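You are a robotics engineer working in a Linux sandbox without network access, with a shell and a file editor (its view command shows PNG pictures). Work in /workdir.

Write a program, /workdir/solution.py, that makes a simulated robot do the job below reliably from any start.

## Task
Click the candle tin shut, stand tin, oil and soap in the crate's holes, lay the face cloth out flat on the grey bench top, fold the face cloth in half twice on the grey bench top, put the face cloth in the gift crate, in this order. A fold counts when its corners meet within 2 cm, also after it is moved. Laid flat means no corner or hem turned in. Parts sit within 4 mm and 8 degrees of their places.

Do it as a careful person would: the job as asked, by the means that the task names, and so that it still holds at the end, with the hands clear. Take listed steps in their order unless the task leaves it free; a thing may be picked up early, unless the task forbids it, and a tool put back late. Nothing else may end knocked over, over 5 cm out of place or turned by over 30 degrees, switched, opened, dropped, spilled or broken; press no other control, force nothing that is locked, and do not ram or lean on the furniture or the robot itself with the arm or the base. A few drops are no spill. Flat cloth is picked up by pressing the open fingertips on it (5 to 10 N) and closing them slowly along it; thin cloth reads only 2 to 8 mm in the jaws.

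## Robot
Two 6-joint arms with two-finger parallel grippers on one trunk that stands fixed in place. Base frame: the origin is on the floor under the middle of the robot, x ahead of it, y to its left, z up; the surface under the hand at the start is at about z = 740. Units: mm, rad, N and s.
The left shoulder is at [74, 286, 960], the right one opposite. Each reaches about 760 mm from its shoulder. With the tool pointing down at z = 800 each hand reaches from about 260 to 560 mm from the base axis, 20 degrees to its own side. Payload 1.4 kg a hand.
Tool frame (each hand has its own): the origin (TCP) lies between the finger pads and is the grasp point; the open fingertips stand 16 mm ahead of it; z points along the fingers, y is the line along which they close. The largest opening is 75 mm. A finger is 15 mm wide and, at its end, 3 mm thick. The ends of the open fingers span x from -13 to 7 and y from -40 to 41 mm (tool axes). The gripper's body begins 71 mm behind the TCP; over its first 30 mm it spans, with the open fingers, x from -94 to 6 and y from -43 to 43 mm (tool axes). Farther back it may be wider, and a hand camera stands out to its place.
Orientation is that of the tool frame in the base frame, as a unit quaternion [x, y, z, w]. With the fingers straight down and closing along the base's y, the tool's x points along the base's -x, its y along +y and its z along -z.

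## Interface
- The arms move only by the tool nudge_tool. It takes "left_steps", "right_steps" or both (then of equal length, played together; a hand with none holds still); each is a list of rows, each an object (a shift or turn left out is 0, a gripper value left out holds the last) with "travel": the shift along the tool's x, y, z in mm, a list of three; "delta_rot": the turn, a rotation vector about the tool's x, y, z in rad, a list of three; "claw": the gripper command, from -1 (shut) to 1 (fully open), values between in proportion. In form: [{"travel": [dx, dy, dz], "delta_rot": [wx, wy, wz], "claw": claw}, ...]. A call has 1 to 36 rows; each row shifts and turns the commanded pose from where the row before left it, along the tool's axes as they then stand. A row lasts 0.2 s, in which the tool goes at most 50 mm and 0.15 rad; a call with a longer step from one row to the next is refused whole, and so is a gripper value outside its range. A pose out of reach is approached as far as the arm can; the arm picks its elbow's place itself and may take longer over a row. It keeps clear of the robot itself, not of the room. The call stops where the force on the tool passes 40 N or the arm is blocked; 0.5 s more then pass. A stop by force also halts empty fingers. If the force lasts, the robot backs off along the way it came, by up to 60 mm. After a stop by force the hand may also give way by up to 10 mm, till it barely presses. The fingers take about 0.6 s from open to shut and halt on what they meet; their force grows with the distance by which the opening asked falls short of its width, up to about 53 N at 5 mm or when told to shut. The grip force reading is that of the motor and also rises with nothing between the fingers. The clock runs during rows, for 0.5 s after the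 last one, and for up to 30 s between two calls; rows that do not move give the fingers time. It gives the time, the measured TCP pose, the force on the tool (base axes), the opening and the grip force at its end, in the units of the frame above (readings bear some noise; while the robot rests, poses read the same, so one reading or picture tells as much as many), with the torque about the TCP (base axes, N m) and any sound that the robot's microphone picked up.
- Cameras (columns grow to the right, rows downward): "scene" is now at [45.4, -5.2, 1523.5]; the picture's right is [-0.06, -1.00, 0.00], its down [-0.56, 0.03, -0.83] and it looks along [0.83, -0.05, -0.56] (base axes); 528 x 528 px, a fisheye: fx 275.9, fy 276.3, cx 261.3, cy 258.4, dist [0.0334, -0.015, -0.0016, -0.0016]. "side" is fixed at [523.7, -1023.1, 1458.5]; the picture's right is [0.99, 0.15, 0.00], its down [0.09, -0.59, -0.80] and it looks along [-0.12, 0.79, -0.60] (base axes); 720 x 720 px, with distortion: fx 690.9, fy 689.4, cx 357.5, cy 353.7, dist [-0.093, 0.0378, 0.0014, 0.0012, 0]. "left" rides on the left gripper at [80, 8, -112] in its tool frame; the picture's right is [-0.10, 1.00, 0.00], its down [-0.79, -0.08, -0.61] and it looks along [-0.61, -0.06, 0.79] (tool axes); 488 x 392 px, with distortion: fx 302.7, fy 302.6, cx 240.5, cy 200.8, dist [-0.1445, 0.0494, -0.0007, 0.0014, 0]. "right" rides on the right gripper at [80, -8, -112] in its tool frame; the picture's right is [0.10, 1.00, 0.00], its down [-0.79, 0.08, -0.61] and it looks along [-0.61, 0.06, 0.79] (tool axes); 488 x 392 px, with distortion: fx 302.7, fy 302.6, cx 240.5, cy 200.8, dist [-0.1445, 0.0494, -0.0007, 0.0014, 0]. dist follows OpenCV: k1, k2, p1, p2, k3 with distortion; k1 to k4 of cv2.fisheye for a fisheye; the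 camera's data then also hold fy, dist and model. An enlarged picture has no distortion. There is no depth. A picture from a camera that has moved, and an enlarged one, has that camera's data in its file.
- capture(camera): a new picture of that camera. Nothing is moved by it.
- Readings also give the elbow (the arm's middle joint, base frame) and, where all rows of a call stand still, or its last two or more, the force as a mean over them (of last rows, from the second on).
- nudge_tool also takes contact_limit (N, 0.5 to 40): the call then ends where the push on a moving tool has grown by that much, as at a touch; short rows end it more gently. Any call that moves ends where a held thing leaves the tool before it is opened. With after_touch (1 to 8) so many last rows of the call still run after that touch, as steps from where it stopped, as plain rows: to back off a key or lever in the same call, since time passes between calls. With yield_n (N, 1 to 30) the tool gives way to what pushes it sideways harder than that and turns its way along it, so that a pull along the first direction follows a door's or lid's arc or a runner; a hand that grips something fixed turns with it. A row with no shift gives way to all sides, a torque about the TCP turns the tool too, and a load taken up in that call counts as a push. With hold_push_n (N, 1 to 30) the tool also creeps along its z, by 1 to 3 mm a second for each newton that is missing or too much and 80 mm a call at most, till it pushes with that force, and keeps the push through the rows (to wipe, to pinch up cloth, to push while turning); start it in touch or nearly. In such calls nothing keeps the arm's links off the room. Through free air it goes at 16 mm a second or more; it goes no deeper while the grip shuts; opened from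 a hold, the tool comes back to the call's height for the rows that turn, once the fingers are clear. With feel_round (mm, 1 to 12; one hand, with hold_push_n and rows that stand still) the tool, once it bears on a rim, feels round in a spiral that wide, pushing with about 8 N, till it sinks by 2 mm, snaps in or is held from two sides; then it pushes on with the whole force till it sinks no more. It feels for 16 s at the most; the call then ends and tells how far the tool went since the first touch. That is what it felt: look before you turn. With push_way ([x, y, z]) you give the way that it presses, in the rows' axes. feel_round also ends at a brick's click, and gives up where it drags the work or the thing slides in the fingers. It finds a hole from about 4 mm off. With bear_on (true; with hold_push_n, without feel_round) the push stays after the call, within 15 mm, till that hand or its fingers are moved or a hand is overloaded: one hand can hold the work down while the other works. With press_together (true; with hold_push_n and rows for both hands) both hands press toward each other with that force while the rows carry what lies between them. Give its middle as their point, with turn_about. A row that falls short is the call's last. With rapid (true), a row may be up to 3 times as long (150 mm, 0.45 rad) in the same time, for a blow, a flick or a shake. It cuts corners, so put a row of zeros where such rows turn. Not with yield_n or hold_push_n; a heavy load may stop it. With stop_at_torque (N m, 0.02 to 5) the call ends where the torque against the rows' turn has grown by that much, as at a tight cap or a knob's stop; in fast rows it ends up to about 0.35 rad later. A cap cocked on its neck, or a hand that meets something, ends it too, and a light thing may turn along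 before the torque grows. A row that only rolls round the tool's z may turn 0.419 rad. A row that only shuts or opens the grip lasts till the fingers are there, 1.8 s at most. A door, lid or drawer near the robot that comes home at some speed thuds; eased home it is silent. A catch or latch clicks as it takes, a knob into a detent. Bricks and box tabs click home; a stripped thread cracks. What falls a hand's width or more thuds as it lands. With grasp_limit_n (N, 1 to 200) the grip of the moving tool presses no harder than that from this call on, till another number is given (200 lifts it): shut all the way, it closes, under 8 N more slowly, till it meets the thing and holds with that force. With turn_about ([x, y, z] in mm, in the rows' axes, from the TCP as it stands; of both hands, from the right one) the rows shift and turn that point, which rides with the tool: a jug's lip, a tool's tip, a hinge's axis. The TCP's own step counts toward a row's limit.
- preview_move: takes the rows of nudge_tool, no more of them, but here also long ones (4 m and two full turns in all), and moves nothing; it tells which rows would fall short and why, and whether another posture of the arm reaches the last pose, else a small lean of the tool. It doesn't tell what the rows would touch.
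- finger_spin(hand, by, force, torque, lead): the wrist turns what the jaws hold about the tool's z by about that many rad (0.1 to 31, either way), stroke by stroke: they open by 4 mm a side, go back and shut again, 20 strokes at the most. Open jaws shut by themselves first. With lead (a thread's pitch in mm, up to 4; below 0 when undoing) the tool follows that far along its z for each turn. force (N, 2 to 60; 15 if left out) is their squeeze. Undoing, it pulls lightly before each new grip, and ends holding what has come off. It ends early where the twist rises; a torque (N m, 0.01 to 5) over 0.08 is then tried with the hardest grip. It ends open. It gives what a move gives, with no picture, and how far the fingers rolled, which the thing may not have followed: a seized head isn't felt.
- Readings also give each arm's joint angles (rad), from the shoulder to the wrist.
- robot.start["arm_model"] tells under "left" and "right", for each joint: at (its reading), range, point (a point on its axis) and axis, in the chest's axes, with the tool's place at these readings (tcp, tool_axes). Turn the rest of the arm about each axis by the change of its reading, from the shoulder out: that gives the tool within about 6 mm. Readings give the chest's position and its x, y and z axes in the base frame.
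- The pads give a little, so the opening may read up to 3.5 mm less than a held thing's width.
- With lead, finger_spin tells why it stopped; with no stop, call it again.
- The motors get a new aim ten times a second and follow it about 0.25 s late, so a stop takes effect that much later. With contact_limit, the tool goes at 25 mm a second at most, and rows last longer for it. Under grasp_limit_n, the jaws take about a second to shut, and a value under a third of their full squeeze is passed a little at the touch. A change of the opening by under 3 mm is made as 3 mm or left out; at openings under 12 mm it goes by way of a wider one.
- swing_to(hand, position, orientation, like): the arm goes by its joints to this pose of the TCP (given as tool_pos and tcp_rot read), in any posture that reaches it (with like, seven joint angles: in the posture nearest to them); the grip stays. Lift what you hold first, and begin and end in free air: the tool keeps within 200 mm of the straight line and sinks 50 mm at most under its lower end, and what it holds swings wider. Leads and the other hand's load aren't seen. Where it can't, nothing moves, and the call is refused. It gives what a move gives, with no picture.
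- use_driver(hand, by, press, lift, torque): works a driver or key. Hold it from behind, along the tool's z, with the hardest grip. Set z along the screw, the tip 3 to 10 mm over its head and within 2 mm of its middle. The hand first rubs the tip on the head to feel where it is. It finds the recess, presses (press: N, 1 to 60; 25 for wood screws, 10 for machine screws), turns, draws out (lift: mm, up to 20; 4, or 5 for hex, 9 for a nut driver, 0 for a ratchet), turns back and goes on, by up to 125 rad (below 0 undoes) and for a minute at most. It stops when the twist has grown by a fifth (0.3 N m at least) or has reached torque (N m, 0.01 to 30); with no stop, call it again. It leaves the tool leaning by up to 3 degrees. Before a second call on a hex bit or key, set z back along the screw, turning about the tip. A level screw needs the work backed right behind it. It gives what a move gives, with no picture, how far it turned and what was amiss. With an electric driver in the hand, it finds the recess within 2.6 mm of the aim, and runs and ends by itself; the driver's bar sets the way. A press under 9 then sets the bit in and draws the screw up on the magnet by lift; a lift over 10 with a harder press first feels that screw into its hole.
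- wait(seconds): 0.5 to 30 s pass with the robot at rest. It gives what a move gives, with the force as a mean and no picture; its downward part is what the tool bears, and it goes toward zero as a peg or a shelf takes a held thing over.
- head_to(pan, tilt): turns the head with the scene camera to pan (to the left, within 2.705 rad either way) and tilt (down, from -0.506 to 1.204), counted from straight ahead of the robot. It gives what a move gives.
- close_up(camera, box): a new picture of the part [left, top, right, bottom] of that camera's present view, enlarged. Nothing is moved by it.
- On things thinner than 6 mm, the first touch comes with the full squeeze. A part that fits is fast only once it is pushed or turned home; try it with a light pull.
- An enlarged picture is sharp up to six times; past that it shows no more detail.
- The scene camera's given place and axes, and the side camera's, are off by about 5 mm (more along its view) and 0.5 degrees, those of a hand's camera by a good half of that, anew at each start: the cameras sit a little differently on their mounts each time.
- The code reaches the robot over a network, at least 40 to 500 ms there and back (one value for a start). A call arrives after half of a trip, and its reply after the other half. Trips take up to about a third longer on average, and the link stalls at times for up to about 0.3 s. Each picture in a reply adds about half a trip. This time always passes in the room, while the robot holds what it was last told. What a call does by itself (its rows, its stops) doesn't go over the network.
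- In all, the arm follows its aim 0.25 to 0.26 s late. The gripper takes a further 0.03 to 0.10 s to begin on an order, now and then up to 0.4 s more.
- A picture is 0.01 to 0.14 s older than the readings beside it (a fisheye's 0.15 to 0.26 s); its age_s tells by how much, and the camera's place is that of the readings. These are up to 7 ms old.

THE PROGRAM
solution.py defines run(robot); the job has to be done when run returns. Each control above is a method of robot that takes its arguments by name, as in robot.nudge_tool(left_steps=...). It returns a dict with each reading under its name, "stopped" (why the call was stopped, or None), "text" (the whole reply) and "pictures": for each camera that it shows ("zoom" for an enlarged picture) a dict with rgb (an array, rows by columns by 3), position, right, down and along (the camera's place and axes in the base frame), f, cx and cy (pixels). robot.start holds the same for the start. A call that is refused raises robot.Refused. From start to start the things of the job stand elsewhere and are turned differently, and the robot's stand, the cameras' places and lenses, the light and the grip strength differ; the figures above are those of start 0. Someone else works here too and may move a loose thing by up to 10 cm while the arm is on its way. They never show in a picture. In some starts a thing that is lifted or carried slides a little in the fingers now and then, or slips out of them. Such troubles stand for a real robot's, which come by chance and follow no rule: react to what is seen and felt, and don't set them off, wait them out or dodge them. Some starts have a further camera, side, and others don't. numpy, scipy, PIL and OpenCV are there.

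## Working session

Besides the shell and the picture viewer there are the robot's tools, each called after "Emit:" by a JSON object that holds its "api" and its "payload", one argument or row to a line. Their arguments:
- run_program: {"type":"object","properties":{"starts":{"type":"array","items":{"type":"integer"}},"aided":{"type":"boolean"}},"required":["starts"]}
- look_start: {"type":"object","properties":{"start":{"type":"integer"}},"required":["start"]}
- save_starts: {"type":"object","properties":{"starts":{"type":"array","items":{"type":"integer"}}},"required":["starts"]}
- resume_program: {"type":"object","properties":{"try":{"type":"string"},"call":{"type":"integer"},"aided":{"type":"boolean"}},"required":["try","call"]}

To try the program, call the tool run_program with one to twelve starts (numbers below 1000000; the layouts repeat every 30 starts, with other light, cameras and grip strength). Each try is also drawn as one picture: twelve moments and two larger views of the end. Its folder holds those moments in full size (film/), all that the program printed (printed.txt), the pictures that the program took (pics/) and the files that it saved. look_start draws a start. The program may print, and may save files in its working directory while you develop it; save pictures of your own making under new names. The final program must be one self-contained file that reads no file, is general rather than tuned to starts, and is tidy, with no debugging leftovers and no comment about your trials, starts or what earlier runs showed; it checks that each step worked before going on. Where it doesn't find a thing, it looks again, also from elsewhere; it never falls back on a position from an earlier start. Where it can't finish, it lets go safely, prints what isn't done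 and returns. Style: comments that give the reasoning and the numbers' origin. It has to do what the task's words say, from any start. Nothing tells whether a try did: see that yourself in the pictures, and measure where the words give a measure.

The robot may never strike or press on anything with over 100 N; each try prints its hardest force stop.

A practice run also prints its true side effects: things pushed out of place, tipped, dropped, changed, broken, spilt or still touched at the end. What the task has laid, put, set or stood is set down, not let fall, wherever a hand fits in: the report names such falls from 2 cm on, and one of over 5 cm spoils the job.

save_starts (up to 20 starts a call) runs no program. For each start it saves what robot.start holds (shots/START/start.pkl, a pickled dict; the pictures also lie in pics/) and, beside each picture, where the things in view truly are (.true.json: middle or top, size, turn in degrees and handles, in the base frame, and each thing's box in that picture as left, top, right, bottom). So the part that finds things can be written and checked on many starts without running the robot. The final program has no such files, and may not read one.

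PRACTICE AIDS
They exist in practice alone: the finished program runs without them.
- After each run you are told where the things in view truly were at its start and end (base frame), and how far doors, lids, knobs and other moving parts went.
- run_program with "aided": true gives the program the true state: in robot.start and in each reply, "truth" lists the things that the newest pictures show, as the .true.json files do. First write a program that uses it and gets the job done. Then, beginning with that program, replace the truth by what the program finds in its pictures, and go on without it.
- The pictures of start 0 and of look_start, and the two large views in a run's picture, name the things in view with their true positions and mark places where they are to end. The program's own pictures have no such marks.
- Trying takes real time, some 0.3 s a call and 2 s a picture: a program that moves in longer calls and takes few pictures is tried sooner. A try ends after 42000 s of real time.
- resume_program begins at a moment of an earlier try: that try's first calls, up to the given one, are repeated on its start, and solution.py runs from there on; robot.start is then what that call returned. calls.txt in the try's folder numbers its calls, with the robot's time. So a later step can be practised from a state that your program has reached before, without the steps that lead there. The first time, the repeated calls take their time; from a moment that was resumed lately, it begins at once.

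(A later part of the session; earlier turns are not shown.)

```bash
cd /workdir && cat src/52_crate.py src/45_finding.py
```

```text
# ------------------------------------------------------- sliding the crate
# Where the crate's holes or bay are out of reach, or it stands where the cloth is to be folded, a
# hand pinches its wall and slides it over the bench. At the end it is slid back.
WALL_OPENING = 19.0

Drag = namedtuple("Drag", "arm grip path blocking cost")


def wall_grips():
    """TCP poses in the crate's frame with the jaws across a wall and the fingertips above the block."""
    x, y = CRATE.X - CRATE.WALL / 2, CRATE.Y - CRATE.WALL / 2
    spots = [((along * x, side * y), 0.0) for side in (1, -1) for along in (-0.8, -0.4, 0, 0.35, 0.78)]
    spots += [((side * x, along * y), np.pi / 2) for side in (1, -1) for along in (-0.72, -0.35, 0, 0.35, 0.72)]
    grips = [(at_height(xy, CRATE.BLOCK_TOP + 3), tool(line + way, tilt))
             for xy, line in spots for way in (0, np.pi) for tilt in (0, 0.3, 0.55, 0.75, 0.9)]
    return np.array([pose(tips - FINGERTIP * R[:, 2] + 6 * abs(R[2, 0]) * UP, R) for tips, R in grips])


def swept(path):
    return [solid(T, (-CRATE.X, CRATE.X), (-CRATE.Y, CRATE.Y), (-10, 100)) for T in path]


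def overhang(rig, crates):
    """How far the crate, at each of these poses, stands out beyond the bench's edges."""
    return (abs(apply(inv(rig.bench) @ crates, CRATE.hulls[0][:4])[..., :2]) - BENCH).max((-1, -2))


def cloth_points(rig):
    return np.array([at_height((x, y) + turn(2, yaw)[:2, :2] @ p, TABLE + 10) for x, y, yaw, a, b, *_ in rig.cloth
                     for p in along_loop(rectangle(a, b, 0)[:, :2], 25)[0]]).reshape(-1, 3)


def plan_drag(rig, goals, costs):
    """The cheapest straight slide of the crate to one of the goals, or None. Loose things that it
    would meet cost extra, as they have to be moved first; cloth on the bench must not be met."""
    crate, grips = rig.places[CRATE], wall_grips()
    loose = [thing for thing in rig.places if thing is not CRATE and not is_seated(rig, thing)]
    cloth = cloth_points(rig)
    cloth = cloth[:0] if len(cloth) and distance(cloth.mean(0), swept([crate])) < 0 else cloth
    costs = costs + norm((goals - crate)[:, :3, 3]) / 500 + abs(wrap(yaw_of(goals) - yaw_of(crate))) / 2
    costs = np.where(overhang(rig, goals) < max(overhang(rig, crate), -12) + 2, costs, np.inf)
    # A grip near the line through the crate's middle has the least twist to bear.
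    tilts = np.arcsin(norm(grips[:, :2, 2]))
    choices = {}
    for arm in rig.arms:
        within = np.nonzero(np.minimum(arm.slack(crate @ grips), arm.slack(backed(crate @ grips, 25, 30))) > 0.04)[0]
        room = rig.room(arm, crate @ grips[within], WALL_OPENING, rig.other(arm).rest,
                        rig.things() + rig.cloth + [rig.wall()]) if len(within) else np.zeros(0)
        choices[arm] = within[room > 1.5]
    best = Drag(None, None, None, None, np.inf)
    for goal, cost in sorted(zip(goals, costs), key=lambda pair: pair[1])[:400]:
        if cost >= best.cost:
            break
        path = np.concatenate([crate[None], between(crate, goal, int(rows_needed(crate, goal, 30)) + 2)])

        def met(points, radius):
            return distance(points, swept(path[1:])) < np.minimum(distance(points, swept(path[:1])) - 2, radius + 25)

        blocking = [thing for thing in loose if met(apply(rig.places[thing], thing.middle), 1.3 * thing.radius)]
        for arm, ks in choices.items() if not met(cloth, 0).any() else ():
            lever = abs(cross2(grips[ks, :2, 3], unit((inv(crate) @ goal)[:2, 3])))
            slack = arm.slack(path[:, None] @ grips[ks]).min(0)
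            total = cost + 0.8 * len(blocking) + 0.5 * tilts[ks] + lever / 300 + np.where(slack > 0.04, 0, np.inf)
            solids = rig.things(but=[thing for thing in rig.places if thing not in loose or thing in blocking])
            for k in np.argsort(total)[:4]:
                if total[k] < best.cost and rig.room(arm, path @ grips[ks[k]], WALL_OPENING, rig.other(arm).rest,
                                                     solids + [rig.wall()]).min() > 8:
                    best = Drag(arm, grips[ks[k]], path, blocking, total[k])
    return best if best.arm else None


def nearby_crates(rig):
    """Poses that the crate might be slid to, clear of the robot's shoulder plate above the bench."""
    rng, crate, n = np.random.default_rng(4), rig.places[CRATE], 8000
    size = rng.uniform(0.15, 1, n)
    crates = pose(crate[:3, 3] + at_height(rng.normal(0, 190, (n, 2)) * size[:, None], 0),
                  turn(2, yaw_of(crate) + rng.uniform(-1.3, 1.3, n) * size))
    rim = at_height(along_loop(CRATE.lines[0], 50)[0], 120)
    return crates[(distance(apply(crates, rim), OWN_BODY).min(-1) > 45) & (overhang(rig, crates) < 30)]


def slide_crate(rig, goals, costs):
    """Slides the crate to the best of the goals; if a loose thing is in the way, moves that instead."""
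    drag = plan_drag(rig, goals, costs)
    if drag is None:
        raise NoWay("the crate cannot be slid to a better place")
    if drag.blocking:
        return move_thing(rig, drag.blocking[0], rig.places[drag.blocking[0]][:3, 3], swept(drag.path))
    arm, crate = drag.arm, rig.places[CRATE]
    log("drag", arm.name, fmt(crate @ drag.grip), fmt(crate), "->", fmt(drag.path[-1]), drag.cost)  #D
    T = crate @ drag.grip
    rig.travel({arm: backed(T, 25, 30), rig.other(arm): rig.other(arm).rest}, WALL_OPENING)
    view = rig.hand_view(arm)
    if fit_edges(view, CRATE, crate, PLACED, rig.things(but=[CRATE]) + rig.cloth, None, 4).share < 0.35:
        raise Trouble("the crate is not where it was")
    rig.crate_home = crate if rig.crate_home is None else rig.crate_home
    seated = [thing for thing in (TIN, OIL, SOAP) if is_seated(rig, thing)]
    try:
        rig.move({arm: backed(T, 8, 14)}, 20)
        if settle(rig, arm, T, contact_limit=8):
            raise Trouble("the fingers met something at the crate's wall")
        rig.still([arm], [-1, None], grasp_limit_n=200)
        log("wall", arm.opening, arm.force)  #D
        if not 1.5 < arm.opening < CRATE.WALL + 3:
            raise Trouble("the crate's wall is not in the fingers")
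        hold = inv(crate) @ arm.T
        rig.move({arm: drag.path[1:] @ hold}, 16)
        rig.move({arm: drag.path[-1] @ hold}, 16)
        log("dragged", arm.opening, arm.force, fmt(arm.T @ inv(hold)))  #D
        rig.places[CRATE] = standing((arm.T @ inv(hold))[:2, 3], yaw_of(arm.T @ inv(hold)))
        rig.places.update({thing: seat_of(rig, thing) for thing in seated})
    finally:
        rig.still([arm], [claw_for(WALL_OPENING), None])
        rig.move({arm: [backed(arm.T, 8, 18), backed(arm.T, 25, 35)]}, 15)


def beyond_reach(crates, points, reach):
    """By how much points of the crate, at each of its poses, are farther than `reach` from both arms."""
    spots = apply(crates, at_height(points, 0))[..., :2]
    return np.maximum(np.min([norm(spots - arm_base(side)[:2]) for side in (1, -1)], 0) - reach, 0).sum(-1)


def restore_crate(rig):
    """Slides the crate back to well within the 5 cm and 30 degrees allowed."""
    for _ in range(7):
        with rig.attempt():
            look_round(rig, [])
            home, crate = rig.crate_home, rig.places[CRATE]
            if norm((crate - home)[:3, 3]) < 25 and abs(wrap(yaw_of(crate) - yaw_of(home))) < 0.25:
                return
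            goals = np.concatenate([between(crate, home, 30)[15:], nearby_crates(rig)])
            slide_crate(rig, goals, norm((goals - home)[:, :3, 3]) / 25 + 4 * abs(wrap(yaw_of(goals) - yaw_of(home))))
    raise Trouble("the crate is not back in its place")


# ------------------------------------------------- finding the small things
LYING = pose(0 * UP, turn(1, np.pi / 2))
TURNED = np.array([15, 15, 0, 0, 0, 0.3])       # how a cube of unknown turn may be off
PLACED = np.array([4, 4, 3, 0.015, 0.015, 0.03])        # how a known thing may be off for a hand's camera


def evidence_for(rig, view, thing):
    """+1 where a pixel has the thing's colour, -1 on the bare bench, 0 where it tells nothing."""
    found, per_mm = view.mask(thing.colour), view.focal[0] / (view.eye[2] - TABLE)
    if thing.colour == "copper":        # the crate's wood and the floor are of much the same colour
        crate = grown(view.silhouette(CRATE.bodies(rig.places[CRATE])), 2)
        found = np.where(crate, view.mask("dark copper"), found & view.over_bench(8))
    if thing in (OPEN_TIN, TIN, OIL):   # wax, labels and the bottle's cap
        trim = view.mask("cream") & view.over_bench(0) | view.mask("black") & (thing is OIL)
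        found = found | (trim & grown(found, 25 * per_mm))
    others = [body for other, T in rig.places.items() if other is not thing and other.colour == thing.colour
              for body in other.bodies(T)]
    return 1.0 * (found & view.over_bench(60) & ~view.silhouette(others)) - view.mask("grey")


def postures(thing, xy, tipped=False):
    """The ways in which a thing may rest with its middle over xy."""
    if tipped:
        return [standing(xy, yaw, TABLE + thing.radius) @ LYING @ pose(-thing.middle) for yaw in np.arange(16) * np.pi / 8]
    return [standing(xy, yaw) for yaw in ((0, 0.52, -0.52) if thing.square else (0,))]


def locate(rig, view, thing, guesses, reach, height=0.0):
    """The fit of a thing that rests within `reach` mm of one of the guesses, or None. Close up, its
    size also tells its height, which may seem off by `height` mm."""
    evidence = evidence_for(rig, view, thing)
    T, score = max((slide_onto(view, evidence, thing, T, reach) for T in guesses), key=lambda found: found[1])
    if score < 0.4:
        log("locate", thing.name, fmt(T), "score", score)  #D
        return None
    spread = (0, 15, 15, 0.3, 0, 0) if lean_of(T) > 0.6 else TURNED if thing.square else LEVEL
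    spread = np.add(spread, height * np.r_[abs(T[2, :3]), 0, 0, 0])
    fit = fit_edges(view, thing, T, spread, rig.things(but=[thing]), evidence, 8)
    log("locate", thing.name, fmt(fit.T), "score", score, "share", fit.share)  #D
    merit = (fit.share + score) / 2
    return fit._replace(share=merit) if fit.share > 0.27 and merit > 0.52 else None


def sightings(rig, view, thing):
    """The middles of the largest patches of a thing's colour that are no other thing's."""
    found, _ = blobs(cv2.morphologyEx(np.uint8(evidence_for(rig, view, thing) > 0), cv2.MORPH_OPEN, np.ones((2, 2))))
    spots = [(area, view.on_level(centre, TABLE + thing.height / 2)) for area, centre, _ in found[:4]]
    return [spot for area, spot in spots if area > 0.5 * (thing.radius * view.scale(spot)) ** 2]


def identify(rig, view, zoom, wanted):
    """Looks closely, by `zoom`, at each patch of the wanted things' colours and notes what it is.
    A thing counts as tipped over only if that fits clearly better."""
    for thing in wanted:
        for spot in [] if thing in rig.places else sightings(rig, view, thing):
            kinds = [kind for kind in wanted if kind.colour == thing.colour and kind not in rig.places]
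            if not kinds or distance(spot, rig.things(but=[CRATE])) < 10:
                continue
            close = zoom(spot, 85)
            fits = []
            for kind, tipped in product(kinds, (False, True)):
                if not tipped or kind in (TIN, OIL) and max([0] + [merit for merit, _, _ in fits]) < 0.75:
                    fit = locate(rig, close, kind, postures(kind, spot, tipped), 35)
                    fits += [(fit.share - 0.1 * tipped, kind, fit.T)] if fit else []
            if fits:
                _, kind, T = max(fits, key=lambda found: found[0])
                rig.places[kind] = T


def lookouts(rig, points):
    """Yields hands and poses from which the most of the points not yet seen show above the fingers."""
    rng, n, choices = np.random.default_rng(3), 1500, []
    for arm in rig.arms:
        way = rng.uniform(-1.2, 1.2, n)
        tcp = at_height(arm_base(arm.side)[:2] + rng.uniform(180, 520, (n, 1)) * heading(way), TABLE + rng.uniform(150, 280, n))
        T = pose(tcp, tool(way + rng.uniform(-1.9, 1.9, n), rng.uniform(-0.3, 0.3, n)))
        T = T[arm.slack(T) > 0.15]
        T = T[rig.room(arm, T, WIDE_OPEN, rig.other(arm).rest) > 35]
        local = apply(inv(T @ arm.mount), points)
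        across, down = local[..., 0] / local[..., 2], local[..., 1] / local[..., 2]
        choices += zip([arm] * len(T), T, (abs(across) < 0.65) & (down > -0.52) & (down < 0) & (local[..., 2] > 0))
    unseen = np.ones(len(points), bool)
    for _ in range(6):
        arm, T, seen = max(choices, key=lambda choice: (choice[2] & unseen).sum())
        if (seen & unseen).any():
            unseen &= ~seen
            yield arm, T


def still_there(rig, view, thing):
    """Whether a thing is where it was; one that the view doesn't show is taken to be."""
    T = rig.places[thing]
    corners = np.vstack(thing.bodies(T))
    if view.hidden(corners[::5], OWN_BODY + rig.things(but=[thing, CRATE])).mean() > 0.3:
        return True
    found, score = slide_onto(view, evidence_for(rig, view, thing), thing, T, 12)
    return score > 0.3 and norm((found - T)[:3, 3]) < 10


def track_crate(rig):
    """Notes where the crate now stands; what stands in its holes goes with it."""
    old = rig.places[CRATE]
    seated = [thing for thing in (TIN, OIL, SOAP) if is_seated(rig, thing)]
    kept = {thing: inv(old) @ rig.places.pop(thing) for thing in seated}
    try:
        view = rig.close_view(old[:3, 3], 230)
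        evidence, contents = wood_evidence(view, 40), [s for thing, T in kept.items() for s in thing.solids(old @ T)]
        fit = fit_edges(view, CRATE, old, LEVEL, rig.things(but=[CRATE]) + contents + rig.cloth, evidence, 8)
        if fit.share < 0.6:
            fit = find_crate(rig, near=old)[0]
        rig.places[CRATE] = standing(fit.T[:2, 3], yaw_of(fit.T))
        log("crate", fmt(fit.T), fit.share, "moved", (fit.T - old)[:2, 3])  #D
    finally:
        rig.places.update({thing: rig.places[CRATE] @ T for thing, T in kept.items()})


def seat_of(rig, thing):
    return rig.places[CRATE] @ pose(at_height(HOLES[thing.name], CRATE.FLOOR))


def is_seated(rig, thing):
    return thing.name in HOLES and thing in rig.places and norm((rig.places[thing] - seat_of(rig, thing))[:3, 3]) < 0.5


def look_round(rig, wanted):
    """Brings the places of the crate and of the wanted things up to date, since someone may have
    moved them. What the head cannot see, the hands look for. Gives the things that are not found."""
    rig.park()
    rig.note(rig.robot.wait(seconds=0.5))
    track_crate(rig)
    view = rig.overview()
    rig.cloth = Outline(view).solids()
    for thing in wanted:
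        if thing in rig.places and not is_seated(rig, thing) and not still_there(rig, view, thing):
            del rig.places[thing]
    identify(rig, view, rig.close_view, wanted)
    if set(wanted) - set(rig.places):
        grid = np.stack(np.meshgrid(*[np.arange(30 - half, half - 20, 40) for half in BENCH]), -1).reshape(-1, 2)
        points = apply(rig.bench, at_height(grid, 5))
        points = points[np.min([norm(points - arm_base(side)) for side in (1, -1)], 0) < 780]
        sight = points + np.linspace(0.03, 0.3, 20)[:, None, None] * (view.eye - points)
        behind = distance(sight, OWN_BODY + rig.things() + rig.cloth).min(0) < 30
        for arm, T in lookouts(rig, points[behind]):
            rig.travel({arm: T, rig.other(arm): rig.other(arm).rest}, WIDE_OPEN)
            identify(rig, rig.hand_view(arm), lambda spot, half: rig.hand_close_view(arm, spot, half), wanted)
            if not set(wanted) - set(rig.places):
                break
    return [thing for thing in wanted if thing not in rig.places]
```

Emit:
{"api": "run_program", "payload": {
  "starts": [38,39,49,57,42,48,31,65,41,45,46,53],
  "aided": true
}}

```text
start 38: the program ran to its end; ended at 1295 s after 495 calls; force stops 0; side effects: none; picture: runs/035_start38/film.png
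truly, at the start (base frame, mm): gift crate middle [655.0, -33.0, 760.0], turned 141.0 degrees; copper candle tin middle [333.0, -15.0, 765.0], turned -1.0 degrees; bath oil bottle middle [423.0, -125.0, 778.0], turned -127.0 degrees; soap cube middle [601.0, -264.0, 757.0], turned 125.0 degrees; copper tin lid middle [521.0, -214.0, 746.0], turned -118.0 degrees; face cloth middle [403.0, 182.0, 763.0], its own corners [[356.0, 236.0, 745.0], [377.0, 128.0, 743.0], [536.0, 99.0, 743.0], [363.0, 262.0, 743.0]], 31% lying open; grey bench top top [440.0, 158.0, 740.0], turned -45.0 degrees; gift crate top [684.0, -57.0, 745.0], turned 141.0 degrees
truly, at the end (base frame, mm): gift crate middle [659.0, -35.0, 760.0], turned 141.0 degrees; copper candle tin middle [546.0, -19.0, 770.0], turned -12.0 degrees; bath oil bottle middle [588.0, 32.0, 783.0], turned -167.0 degrees; soap cube middle [625.0, 79.0, 762.0], turned 140.0 degrees; copper tin lid middle [546.0, -19.0, 791.0], turned 142.0 degrees; face cloth middle [696.0, -55.0, 761.0], its own corners [[793.0, -56.0, 749.0], [783.0, -85.0, 751.0], [778.0, -82.0, 748.0], [788.0, -44.0, 760.0]], 23% lying open; grey bench top top [440.0, 158.0, 740.0], turned -45.0 degrees; gift crate top [688.0, -59.0, 745.0], turned 141.0 degrees
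done 1293.3 7564

start 39: the program ran to its end; ended at 769 s after 344 calls; force stops 0; side effects: none; picture: runs/035_start39/film.png
truly, at the start (base frame, mm): gift crate middle [667.0, -478.0, 760.0], turned 14.0 degrees; copper candle tin middle [499.0, -182.0, 765.0], turned 173.0 degrees; bath oil bottle middle [448.0, -291.0, 778.0], turned 99.0 degrees; soap cube middle [396.0, -607.0, 757.0], turned 128.0 degrees; copper tin lid middle [452.0, -394.0, 746.0], turned -86.0 degrees; face cloth middle [468.0, -96.0, 767.0], its own corners [[525.0, -54.0, 743.0], [424.0, -73.0, 743.0], [396.0, -228.0, 743.0], [542.0, -62.0, 743.0]], 25% lying open; grey bench top top [573.0, -150.0, 740.0], turned -90.0 degrees; gift crate top [630.0, -487.0, 745.0], turned 14.0 degrees
truly, at the end (base frame, mm): gift crate middle [649.0, -478.0, 760.0], turned 11.0 degrees; copper candle tin middle [735.0, -400.0, 770.0], turned -137.0 degrees; bath oil bottle middle [747.0, -467.0, 783.0], turned 110.0 degrees; soap cube middle [758.0, -524.0, 762.0], turned 100.0 degrees; copper tin lid middle [735.0, -400.0, 791.0], turned 60.0 degrees; face cloth middle [617.0, -481.0, 761.0], its own corners [[702.0, -518.0, 765.0], [704.0, -524.0, 748.0], [699.0, -531.0, 753.0], [704.0, -533.0, 761.0]], 24% lying open; grey bench top top [573.0, -150.0, 740.0], turned -90.0 degrees; gift crate top [612.0, -485.0, 745.0], turned 11.0 degrees
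done 767.9 4762

start 49: the program ran to its end; ended at 839 s after 373 calls; force stops 0; side effects: none; picture: runs/035_start49/film.png
truly, at the start (base frame, mm): gift crate middle [550.0, 306.0, 760.0], turned -58.0 degrees; copper candle tin middle [436.0, 107.0, 765.0], turned 51.0 degrees; bath oil bottle middle [603.0, 27.0, 778.0], turned 21.0 degrees; soap cube middle [677.0, 76.0, 757.0], turned -157.0 degrees; copper tin lid middle [297.0, 261.0, 746.0], turned -59.0 degrees; face cloth middle [358.0, 343.0, 769.0], its own corners [[316.0, 403.0, 743.0], [331.0, 306.0, 743.0], [468.0, 240.0, 746.0], [380.0, 445.0, 743.0]], 24% lying open; grey bench top top [405.0, 405.0, 740.0], turned -45.0 degrees; gift crate top [530.0, 338.0, 745.0], turned -58.0 degrees
truly, at the end (base frame, mm): gift crate middle [549.0, 306.0, 760.0], turned -58.0 degrees; copper candle tin middle [652.0, 255.0, 770.0], turned 36.0 degrees; bath oil bottle middle [596.0, 219.0, 783.0], turned 39.0 degrees; soap cube middle [545.0, 188.0, 762.0], turned 123.0 degrees; copper tin lid middle [652.0, 255.0, 791.0], turned -105.0 degrees; face cloth middle [222.0, 568.0, 752.0], its own corners [[63.0, 671.0, 747.0], [178.0, 647.0, 756.0], [432.0, 514.0, 763.0], [195.0, 661.0, 743.0]], 39% lying open; grey bench top top [405.0, 405.0, 740.0], turned -45.0 degrees; gift crate top [529.0, 338.0, 745.0], turned -58.0 degrees
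done 839.3 5024

start 57: the program ran to its end; ended at 738 s after 352 calls; force stops 0; side effects: none; picture: runs/035_start57/film.png
truly, at the start (base frame, mm): gift crate middle [733.0, -42.0, 760.0], turned -77.0 degrees; copper candle tin middle [435.0, -60.0, 765.0], turned -83.0 degrees; bath oil bottle middle [648.0, -258.0, 778.0], turned 58.0 degrees; soap cube middle [520.0, -269.0, 757.0], turned -59.0 degrees; copper tin lid middle [493.0, -181.0, 746.0], turned -40.0 degrees; face cloth middle [444.0, 121.0, 765.0], its own corners [[424.0, 187.0, 745.0], [409.0, 89.0, 743.0], [531.0, -12.0, 743.0], [428.0, 198.0, 743.0]], 29% lying open; grey bench top top [511.0, 87.0, 740.0], turned -45.0 degrees; gift crate top [724.0, -5.0, 745.0], turned -77.0 degrees
truly, at the end (base frame, mm): gift crate middle [738.0, -48.0, 760.0], turned -79.0 degrees; copper candle tin middle [816.0, -132.0, 770.0], turned -27.0 degrees; bath oil bottle middle [750.0, -145.0, 783.0], turned 84.0 degrees; soap cube middle [692.0, -158.0, 762.0], turned -79.0 degrees; copper tin lid middle [816.0, -132.0, 791.0], turned 76.0 degrees; face cloth middle [730.0, 3.0, 763.0], its own corners [[777.0, 85.0, 771.0], [764.0, 87.0, 770.0], [787.0, 81.0, 751.0], [789.0, 79.0, 768.0]], 23% lying open; grey bench top top [511.0, 87.0, 740.0], turned -45.0 degrees; gift crate top [730.0, -11.0, 745.0], turned -79.0 degrees
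done 736.8 3532

start 42: the program ran to its end; ended at 1546 s after 767 calls; force stops 0; side effects: none; picture: runs/035_start42/film.png
truly, at the start (base frame, mm): gift crate middle [627.0, -98.0, 760.0], turned -155.0 degrees; copper candle tin middle [426.0, 204.0, 765.0], turned -79.0 degrees; bath oil bottle middle [335.0, -213.0, 778.0], turned -165.0 degrees; soap cube middle [355.0, -113.0, 757.0], turned -174.0 degrees; copper tin lid middle [371.0, 88.0, 746.0], turned 46.0 degrees; face cloth middle [500.0, 220.0, 766.0], its own corners [[536.0, 276.0, 744.0], [456.0, 228.0, 744.0], [464.0, 70.0, 743.0], [547.0, 277.0, 743.0]], 27% lying open; grey bench top top [573.0, 250.0, 740.0], turned -90.0 degrees; gift crate top [661.0, -82.0, 745.0], turned -155.0 degrees
truly, at the end (base frame, mm): gift crate middle [625.0, -99.0, 760.0], turned -156.0 degrees; copper candle tin middle [560.0, -194.0, 770.0], turned 38.0 degrees; bath oil bottle middle [335.0, -213.0, 778.0], turned -165.0 degrees; soap cube middle [355.0, -113.0, 757.0], turned -174.0 degrees; copper tin lid middle [560.0, -194.0, 791.0], turned 159.0 degrees; face cloth middle [424.0, 204.0, 753.0], its own corners [[518.0, 285.0, 743.0], [428.0, 346.0, 743.0], [538.0, 231.0, 743.0], [454.0, 30.0, 745.0]], 44% lying open; grey bench top top [573.0, 250.0, 740.0], turned -90.0 degrees; gift crate top [660.0, -84.0, 745.0], turned -156.0 degrees

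start 48: the program ran to its end; ended at 873 s after 387 calls; force stops 0; side effects: none; picture: runs/035_start48/film.png
truly, at the start (base frame, mm): gift crate middle [679.0, 15.0, 760.0], turned -157.0 degrees; copper candle tin middle [366.0, -64.0, 765.0], turned -40.0 degrees; bath oil bottle middle [419.0, 43.0, 778.0], turned -92.0 degrees; soap cube middle [741.0, -258.0, 757.0], turned 72.0 degrees; copper tin lid middle [535.0, -175.0, 746.0], turned 51.0 degrees; face cloth middle [328.0, 147.0, 765.0], its own corners [[283.0, 209.0, 743.0], [301.0, 110.0, 743.0], [450.0, 58.0, 743.0], [292.0, 223.0, 743.0]], 28% lying open; grey bench top top [440.0, 158.0, 740.0], turned -45.0 degrees; gift crate top [714.0, 30.0, 745.0], turned -157.0 degrees
truly, at the end (base frame, mm): gift crate middle [683.0, 1.0, 760.0], turned -159.0 degrees; copper candle tin middle [614.0, -89.0, 770.0], turned -18.0 degrees; bath oil bottle middle [589.0, -27.0, 783.0], turned -147.0 degrees; soap cube middle [569.0, 27.0, 762.0], turned -69.0 degrees; copper tin lid middle [614.0, -89.0, 791.0], turned 162.0 degrees; face cloth middle [744.0, 13.0, 762.0], its own corners [[721.0, -76.0, 757.0], [722.0, -39.0, 748.0], [714.0, -68.0, 748.0], [706.0, -81.0, 752.0]], 24% lying open; grey bench top top [440.0, 158.0, 740.0], turned -45.0 degrees; gift crate top [719.0, 15.0, 745.0], turned -159.0 degrees
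done 872.3 4610

start 31: the program ran to its end; ended at 328 s after 226 calls; force stops 3, the hardest at 73 N; side effects: none; picture: runs/035_start31/film.png
truly, at the start (base frame, mm): gift crate middle [603.0, -375.0, 760.0], turned -71.0 degrees; copper candle tin middle [524.0, -90.0, 765.0], turned 126.0 degrees; bath oil bottle middle [429.0, -218.0, 778.0], turned 2.0 degrees; soap cube middle [383.0, -313.0, 757.0], turned 5.0 degrees; copper tin lid middle [356.0, -503.0, 746.0], turned 28.0 degrees; face cloth middle [483.0, 20.0, 765.0], its own corners [[533.0, 71.0, 743.0], [440.0, 38.0, 743.0], [418.0, -116.0, 743.0], [583.0, 64.0, 745.0]], 28% lying open; grey bench top top [573.0, 0.0, 740.0], turned -90.0 degrees; gift crate top [590.0, -339.0, 745.0], turned -71.0 degrees
truly, at the end (base frame, mm): gift crate middle [564.0, -351.0, 760.0], turned -102.0 degrees; copper candle tin middle [603.0, -459.0, 770.0], turned 101.0 degrees; bath oil bottle middle [536.0, -446.0, 783.0], turned -116.0 degrees; soap cube middle [479.0, -433.0, 762.0], turned -103.0 degrees; copper tin lid middle [603.0, -459.0, 791.0], turned -25.0 degrees; face cloth middle [507.0, 52.0, 750.0], its own corners [[375.0, 206.0, 743.0], [533.0, 72.0, 742.0], [585.0, -140.0, 749.0], [595.0, 35.0, 752.0]], 45% lying open; grey bench top top [573.0, 0.0, 740.0], turned -90.0 degrees; gift crate top [573.0, -314.0, 745.0], turned -102.0 degrees
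CRASH File "solution.py", line 2847, in run | if rig.crate_home is not None: restore_crate(rig) | File "solution.py", line 1748, in restore_crate | raise Trouble("the crate is not back in its place") | <run_path>.Trouble: the crate is not back in its place

start 65: the program ran to its end; ended at 1355 s after 577 calls; force stops 0; side effects: none; picture: runs/035_start65/film.png
truly, at the start (base frame, mm): gift crate middle [512.0, -390.0, 760.0], turned 166.0 degrees; copper candle tin middle [266.0, -237.0, 765.0], turned -133.0 degrees; bath oil bottle middle [288.0, -379.0, 778.0], turned 140.0 degrees; soap cube middle [295.0, -464.0, 757.0], turned 15.0 degrees; copper tin lid middle [222.0, -452.0, 746.0], turned 88.0 degrees; face cloth middle [299.0, -28.0, 764.0], its own corners [[359.0, 14.0, 743.0], [258.0, 0.0, 743.0], [212.0, -147.0, 743.0], [393.0, 6.0, 743.0]], 29% lying open; grey bench top top [423.0, -100.0, 740.0], turned -90.0 degrees; gift crate top [549.0, -398.0, 745.0], turned 166.0 degrees
truly, at the end (base frame, mm): gift crate middle [512.0, -390.0, 760.0], turned 166.0 degrees; copper candle tin middle [266.0, -237.0, 765.0], turned -133.0 degrees; bath oil bottle middle [288.0, -379.0, 778.0], turned 140.0 degrees; soap cube middle [295.0, -464.0, 757.0], turned 15.0 degrees; copper tin lid middle [222.0, -452.0, 746.0], turned 88.0 degrees; face cloth middle [454.0, 62.0, 747.0], its own corners [[544.0, 200.0, 747.0], [505.0, -93.0, 743.0], [516.0, -81.0, 749.0], [541.0, 186.0, 759.0]], 52% lying open; grey bench top top [423.0, -100.0, 740.0], turned -90.0 degrees; gift crate top [549.0, -398.0, 745.0], turned 166.0 degrees
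done 1355.2 7560

start 41: the program ran to its end; ended at 1112 s after 456 calls; force stops 0; side effects: none; picture: runs/035_start41/film.png
truly, at the start (base frame, mm): gift crate middle [565.0, -396.0, 760.0], turned 24.0 degrees; copper candle tin middle [472.0, -114.0, 765.0], turned 95.0 degrees; bath oil bottle middle [405.0, -594.0, 778.0], turned 8.0 degrees; soap cube middle [331.0, -286.0, 757.0], turned -14.0 degrees; copper tin lid middle [341.0, -445.0, 746.0], turned -96.0 degrees; face cloth middle [472.0, 6.0, 766.0], its own corners [[500.0, 67.0, 747.0], [419.0, 6.0, 743.0], [455.0, -99.0, 809.0], [526.0, 77.0, 743.0]], 26% lying open; grey bench top top [523.0, -100.0, 740.0], turned -90.0 degrees; gift crate top [530.0, -411.0, 745.0], turned 24.0 degrees
truly, at the end (base frame, mm): gift crate middle [562.0, -395.0, 760.0], turned 24.0 degrees; copper candle tin middle [628.0, -300.0, 770.0], turned -9.0 degrees; bath oil bottle middle [655.0, -361.0, 783.0], turned -12.0 degrees; soap cube middle [679.0, -414.0, 762.0], turned -66.0 degrees; copper tin lid middle [628.0, -300.0, 791.0], turned -94.0 degrees; face cloth middle [532.0, -415.0, 760.0], its own corners [[622.0, -424.0, 764.0], [621.0, -449.0, 749.0], [629.0, -453.0, 756.0], [628.0, -442.0, 763.0]], 25% lying open; grey bench top top [523.0, -100.0, 740.0], turned -90.0 degrees; gift crate top [527.0, -410.0, 745.0], turned 24.0 degrees
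done 1111.0 7256

start 45: the program ran to its end; ended at 947 s after 429 calls; force stops 0; side effects: none; picture: runs/035_start45/film.png
truly, at the start (base frame, mm): gift crate middle [551.0, -474.0, 760.0], turned -104.0 degrees; copper candle tin middle [327.0, -339.0, 765.0], turned -177.0 degrees; bath oil bottle middle [347.0, -209.0, 778.0], turned -158.0 degrees; soap cube middle [371.0, -506.0, 757.0], turned -17.0 degrees; copper tin lid middle [251.0, -457.0, 746.0], turned 169.0 degrees; face cloth middle [425.0, -146.0, 763.0], its own corners [[462.0, -83.0, 743.0], [371.0, -129.0, 743.0], [380.0, -291.0, 743.0], [519.0, -90.0, 746.0]], 32% lying open; grey bench top top [473.0, -150.0, 740.0], turned -90.0 degrees; gift crate top [560.0, -437.0, 745.0], turned -104.0 degrees
truly, at the end (base frame, mm): gift crate middle [549.0, -473.0, 760.0], turned -103.0 degrees; copper candle tin middle [585.0, -583.0, 770.0], turned 111.0 degrees; bath oil bottle middle [520.0, -567.0, 783.0], turned 158.0 degrees; soap cube middle [463.0, -553.0, 762.0], turned -103.0 degrees; copper tin lid middle [585.0, -583.0, 791.0], turned 92.0 degrees; face cloth middle [463.0, 63.0, 746.0], its own corners [[550.0, 195.0, 751.0], [538.0, 211.0, 743.0], [526.0, -85.0, 744.0], [517.0, -92.0, 760.0]], 52% lying open; grey bench top top [473.0, -150.0, 740.0], turned -90.0 degrees; gift crate top [558.0, -436.0, 745.0], turned -103.0 degrees
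done 947.4 6441

start 46: the program ran to its end; ended at 1267 s after 510 calls; force stops 0; side effects: none; picture: runs/035_start46/film.png
truly, at the start (base frame, mm): gift crate middle [533.0, -294.0, 760.0], turned 22.0 degrees; copper candle tin middle [471.0, 25.0, 765.0], turned 126.0 degrees; bath oil bottle middle [322.0, -259.0, 778.0], turned 42.0 degrees; soap cube middle [416.0, -113.0, 757.0], turned 97.0 degrees; copper tin lid middle [272.0, 47.0, 746.0], turned 55.0 degrees; face cloth middle [425.0, 165.0, 764.0], its own corners [[476.0, 220.0, 743.0], [376.0, 189.0, 743.0], [363.0, 30.0, 743.0], [518.0, 209.0, 745.0]], 29% lying open; grey bench top top [473.0, 50.0, 740.0], turned -90.0 degrees; gift crate top [498.0, -308.0, 745.0], turned 22.0 degrees
truly, at the end (base frame, mm): gift crate middle [532.0, -295.0, 760.0], turned 22.0 degrees; copper candle tin middle [602.0, -202.0, 770.0], turned 120.0 degrees; bath oil bottle middle [626.0, -265.0, 783.0], turned 18.0 degrees; soap cube middle [647.0, -319.0, 762.0], turned 112.0 degrees; copper tin lid middle [602.0, -202.0, 791.0], turned 136.0 degrees; face cloth middle [505.0, -312.0, 760.0], its own corners [[589.0, -362.0, 752.0], [593.0, -361.0, 758.0], [591.0, -346.0, 766.0], [590.0, -355.0, 748.0]], 23% lying open; grey bench top top [473.0, 50.0, 740.0], turned -90.0 degrees; gift crate top [497.0, -309.0, 745.0], turned 22.0 degrees
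done 1266.9 8425

start 53: the program ran to its end; ended at 1298 s after 469 calls; force stops 0; side effects: none; picture: runs/035_start53/film.png
truly, at the start (base frame, mm): gift crate middle [585.0, -407.0, 760.0], turned 111.0 degrees; copper candle tin middle [362.0, -244.0, 765.0], turned -105.0 degrees; bath oil bottle middle [544.0, -196.0, 778.0], turned -2.0 degrees; soap cube middle [358.0, -552.0, 757.0], turned -102.0 degrees; copper tin lid middle [477.0, -141.0, 746.0], turned -175.0 degrees; face cloth middle [536.0, -12.0, 764.0], its own corners [[563.0, 45.0, 743.0], [486.0, -14.0, 743.0], [512.0, -164.0, 743.0], [576.0, 45.0, 743.0]], 30% lying open; grey bench top top [523.0, -50.0, 740.0], turned -90.0 degrees; gift crate top [599.0, -443.0, 745.0], turned 111.0 degrees
truly, at the end (base frame, mm): gift crate middle [586.0, -407.0, 760.0], turned 111.0 degrees; copper candle tin middle [494.0, -337.0, 770.0], turned -41.0 degrees; bath oil bottle middle [558.0, -313.0, 783.0], turned -27.0 degrees; soap cube middle [613.0, -291.0, 762.0], turned -69.0 degrees; copper tin lid middle [494.0, -337.0, 791.0], turned -123.0 degrees; face cloth middle [466.0, 51.0, 743.0], its own corners [[342.0, -117.0, 744.0], [304.0, 177.0, 743.0], [587.0, 221.0, 744.0], [634.0, -70.0, 743.0]], 100% lying open; grey bench top top [523.0, -50.0, 740.0], turned -90.0 degrees; gift crate top [599.0, -442.0, 745.0], turned 111.0 degrees
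done 1297.7 8005
```

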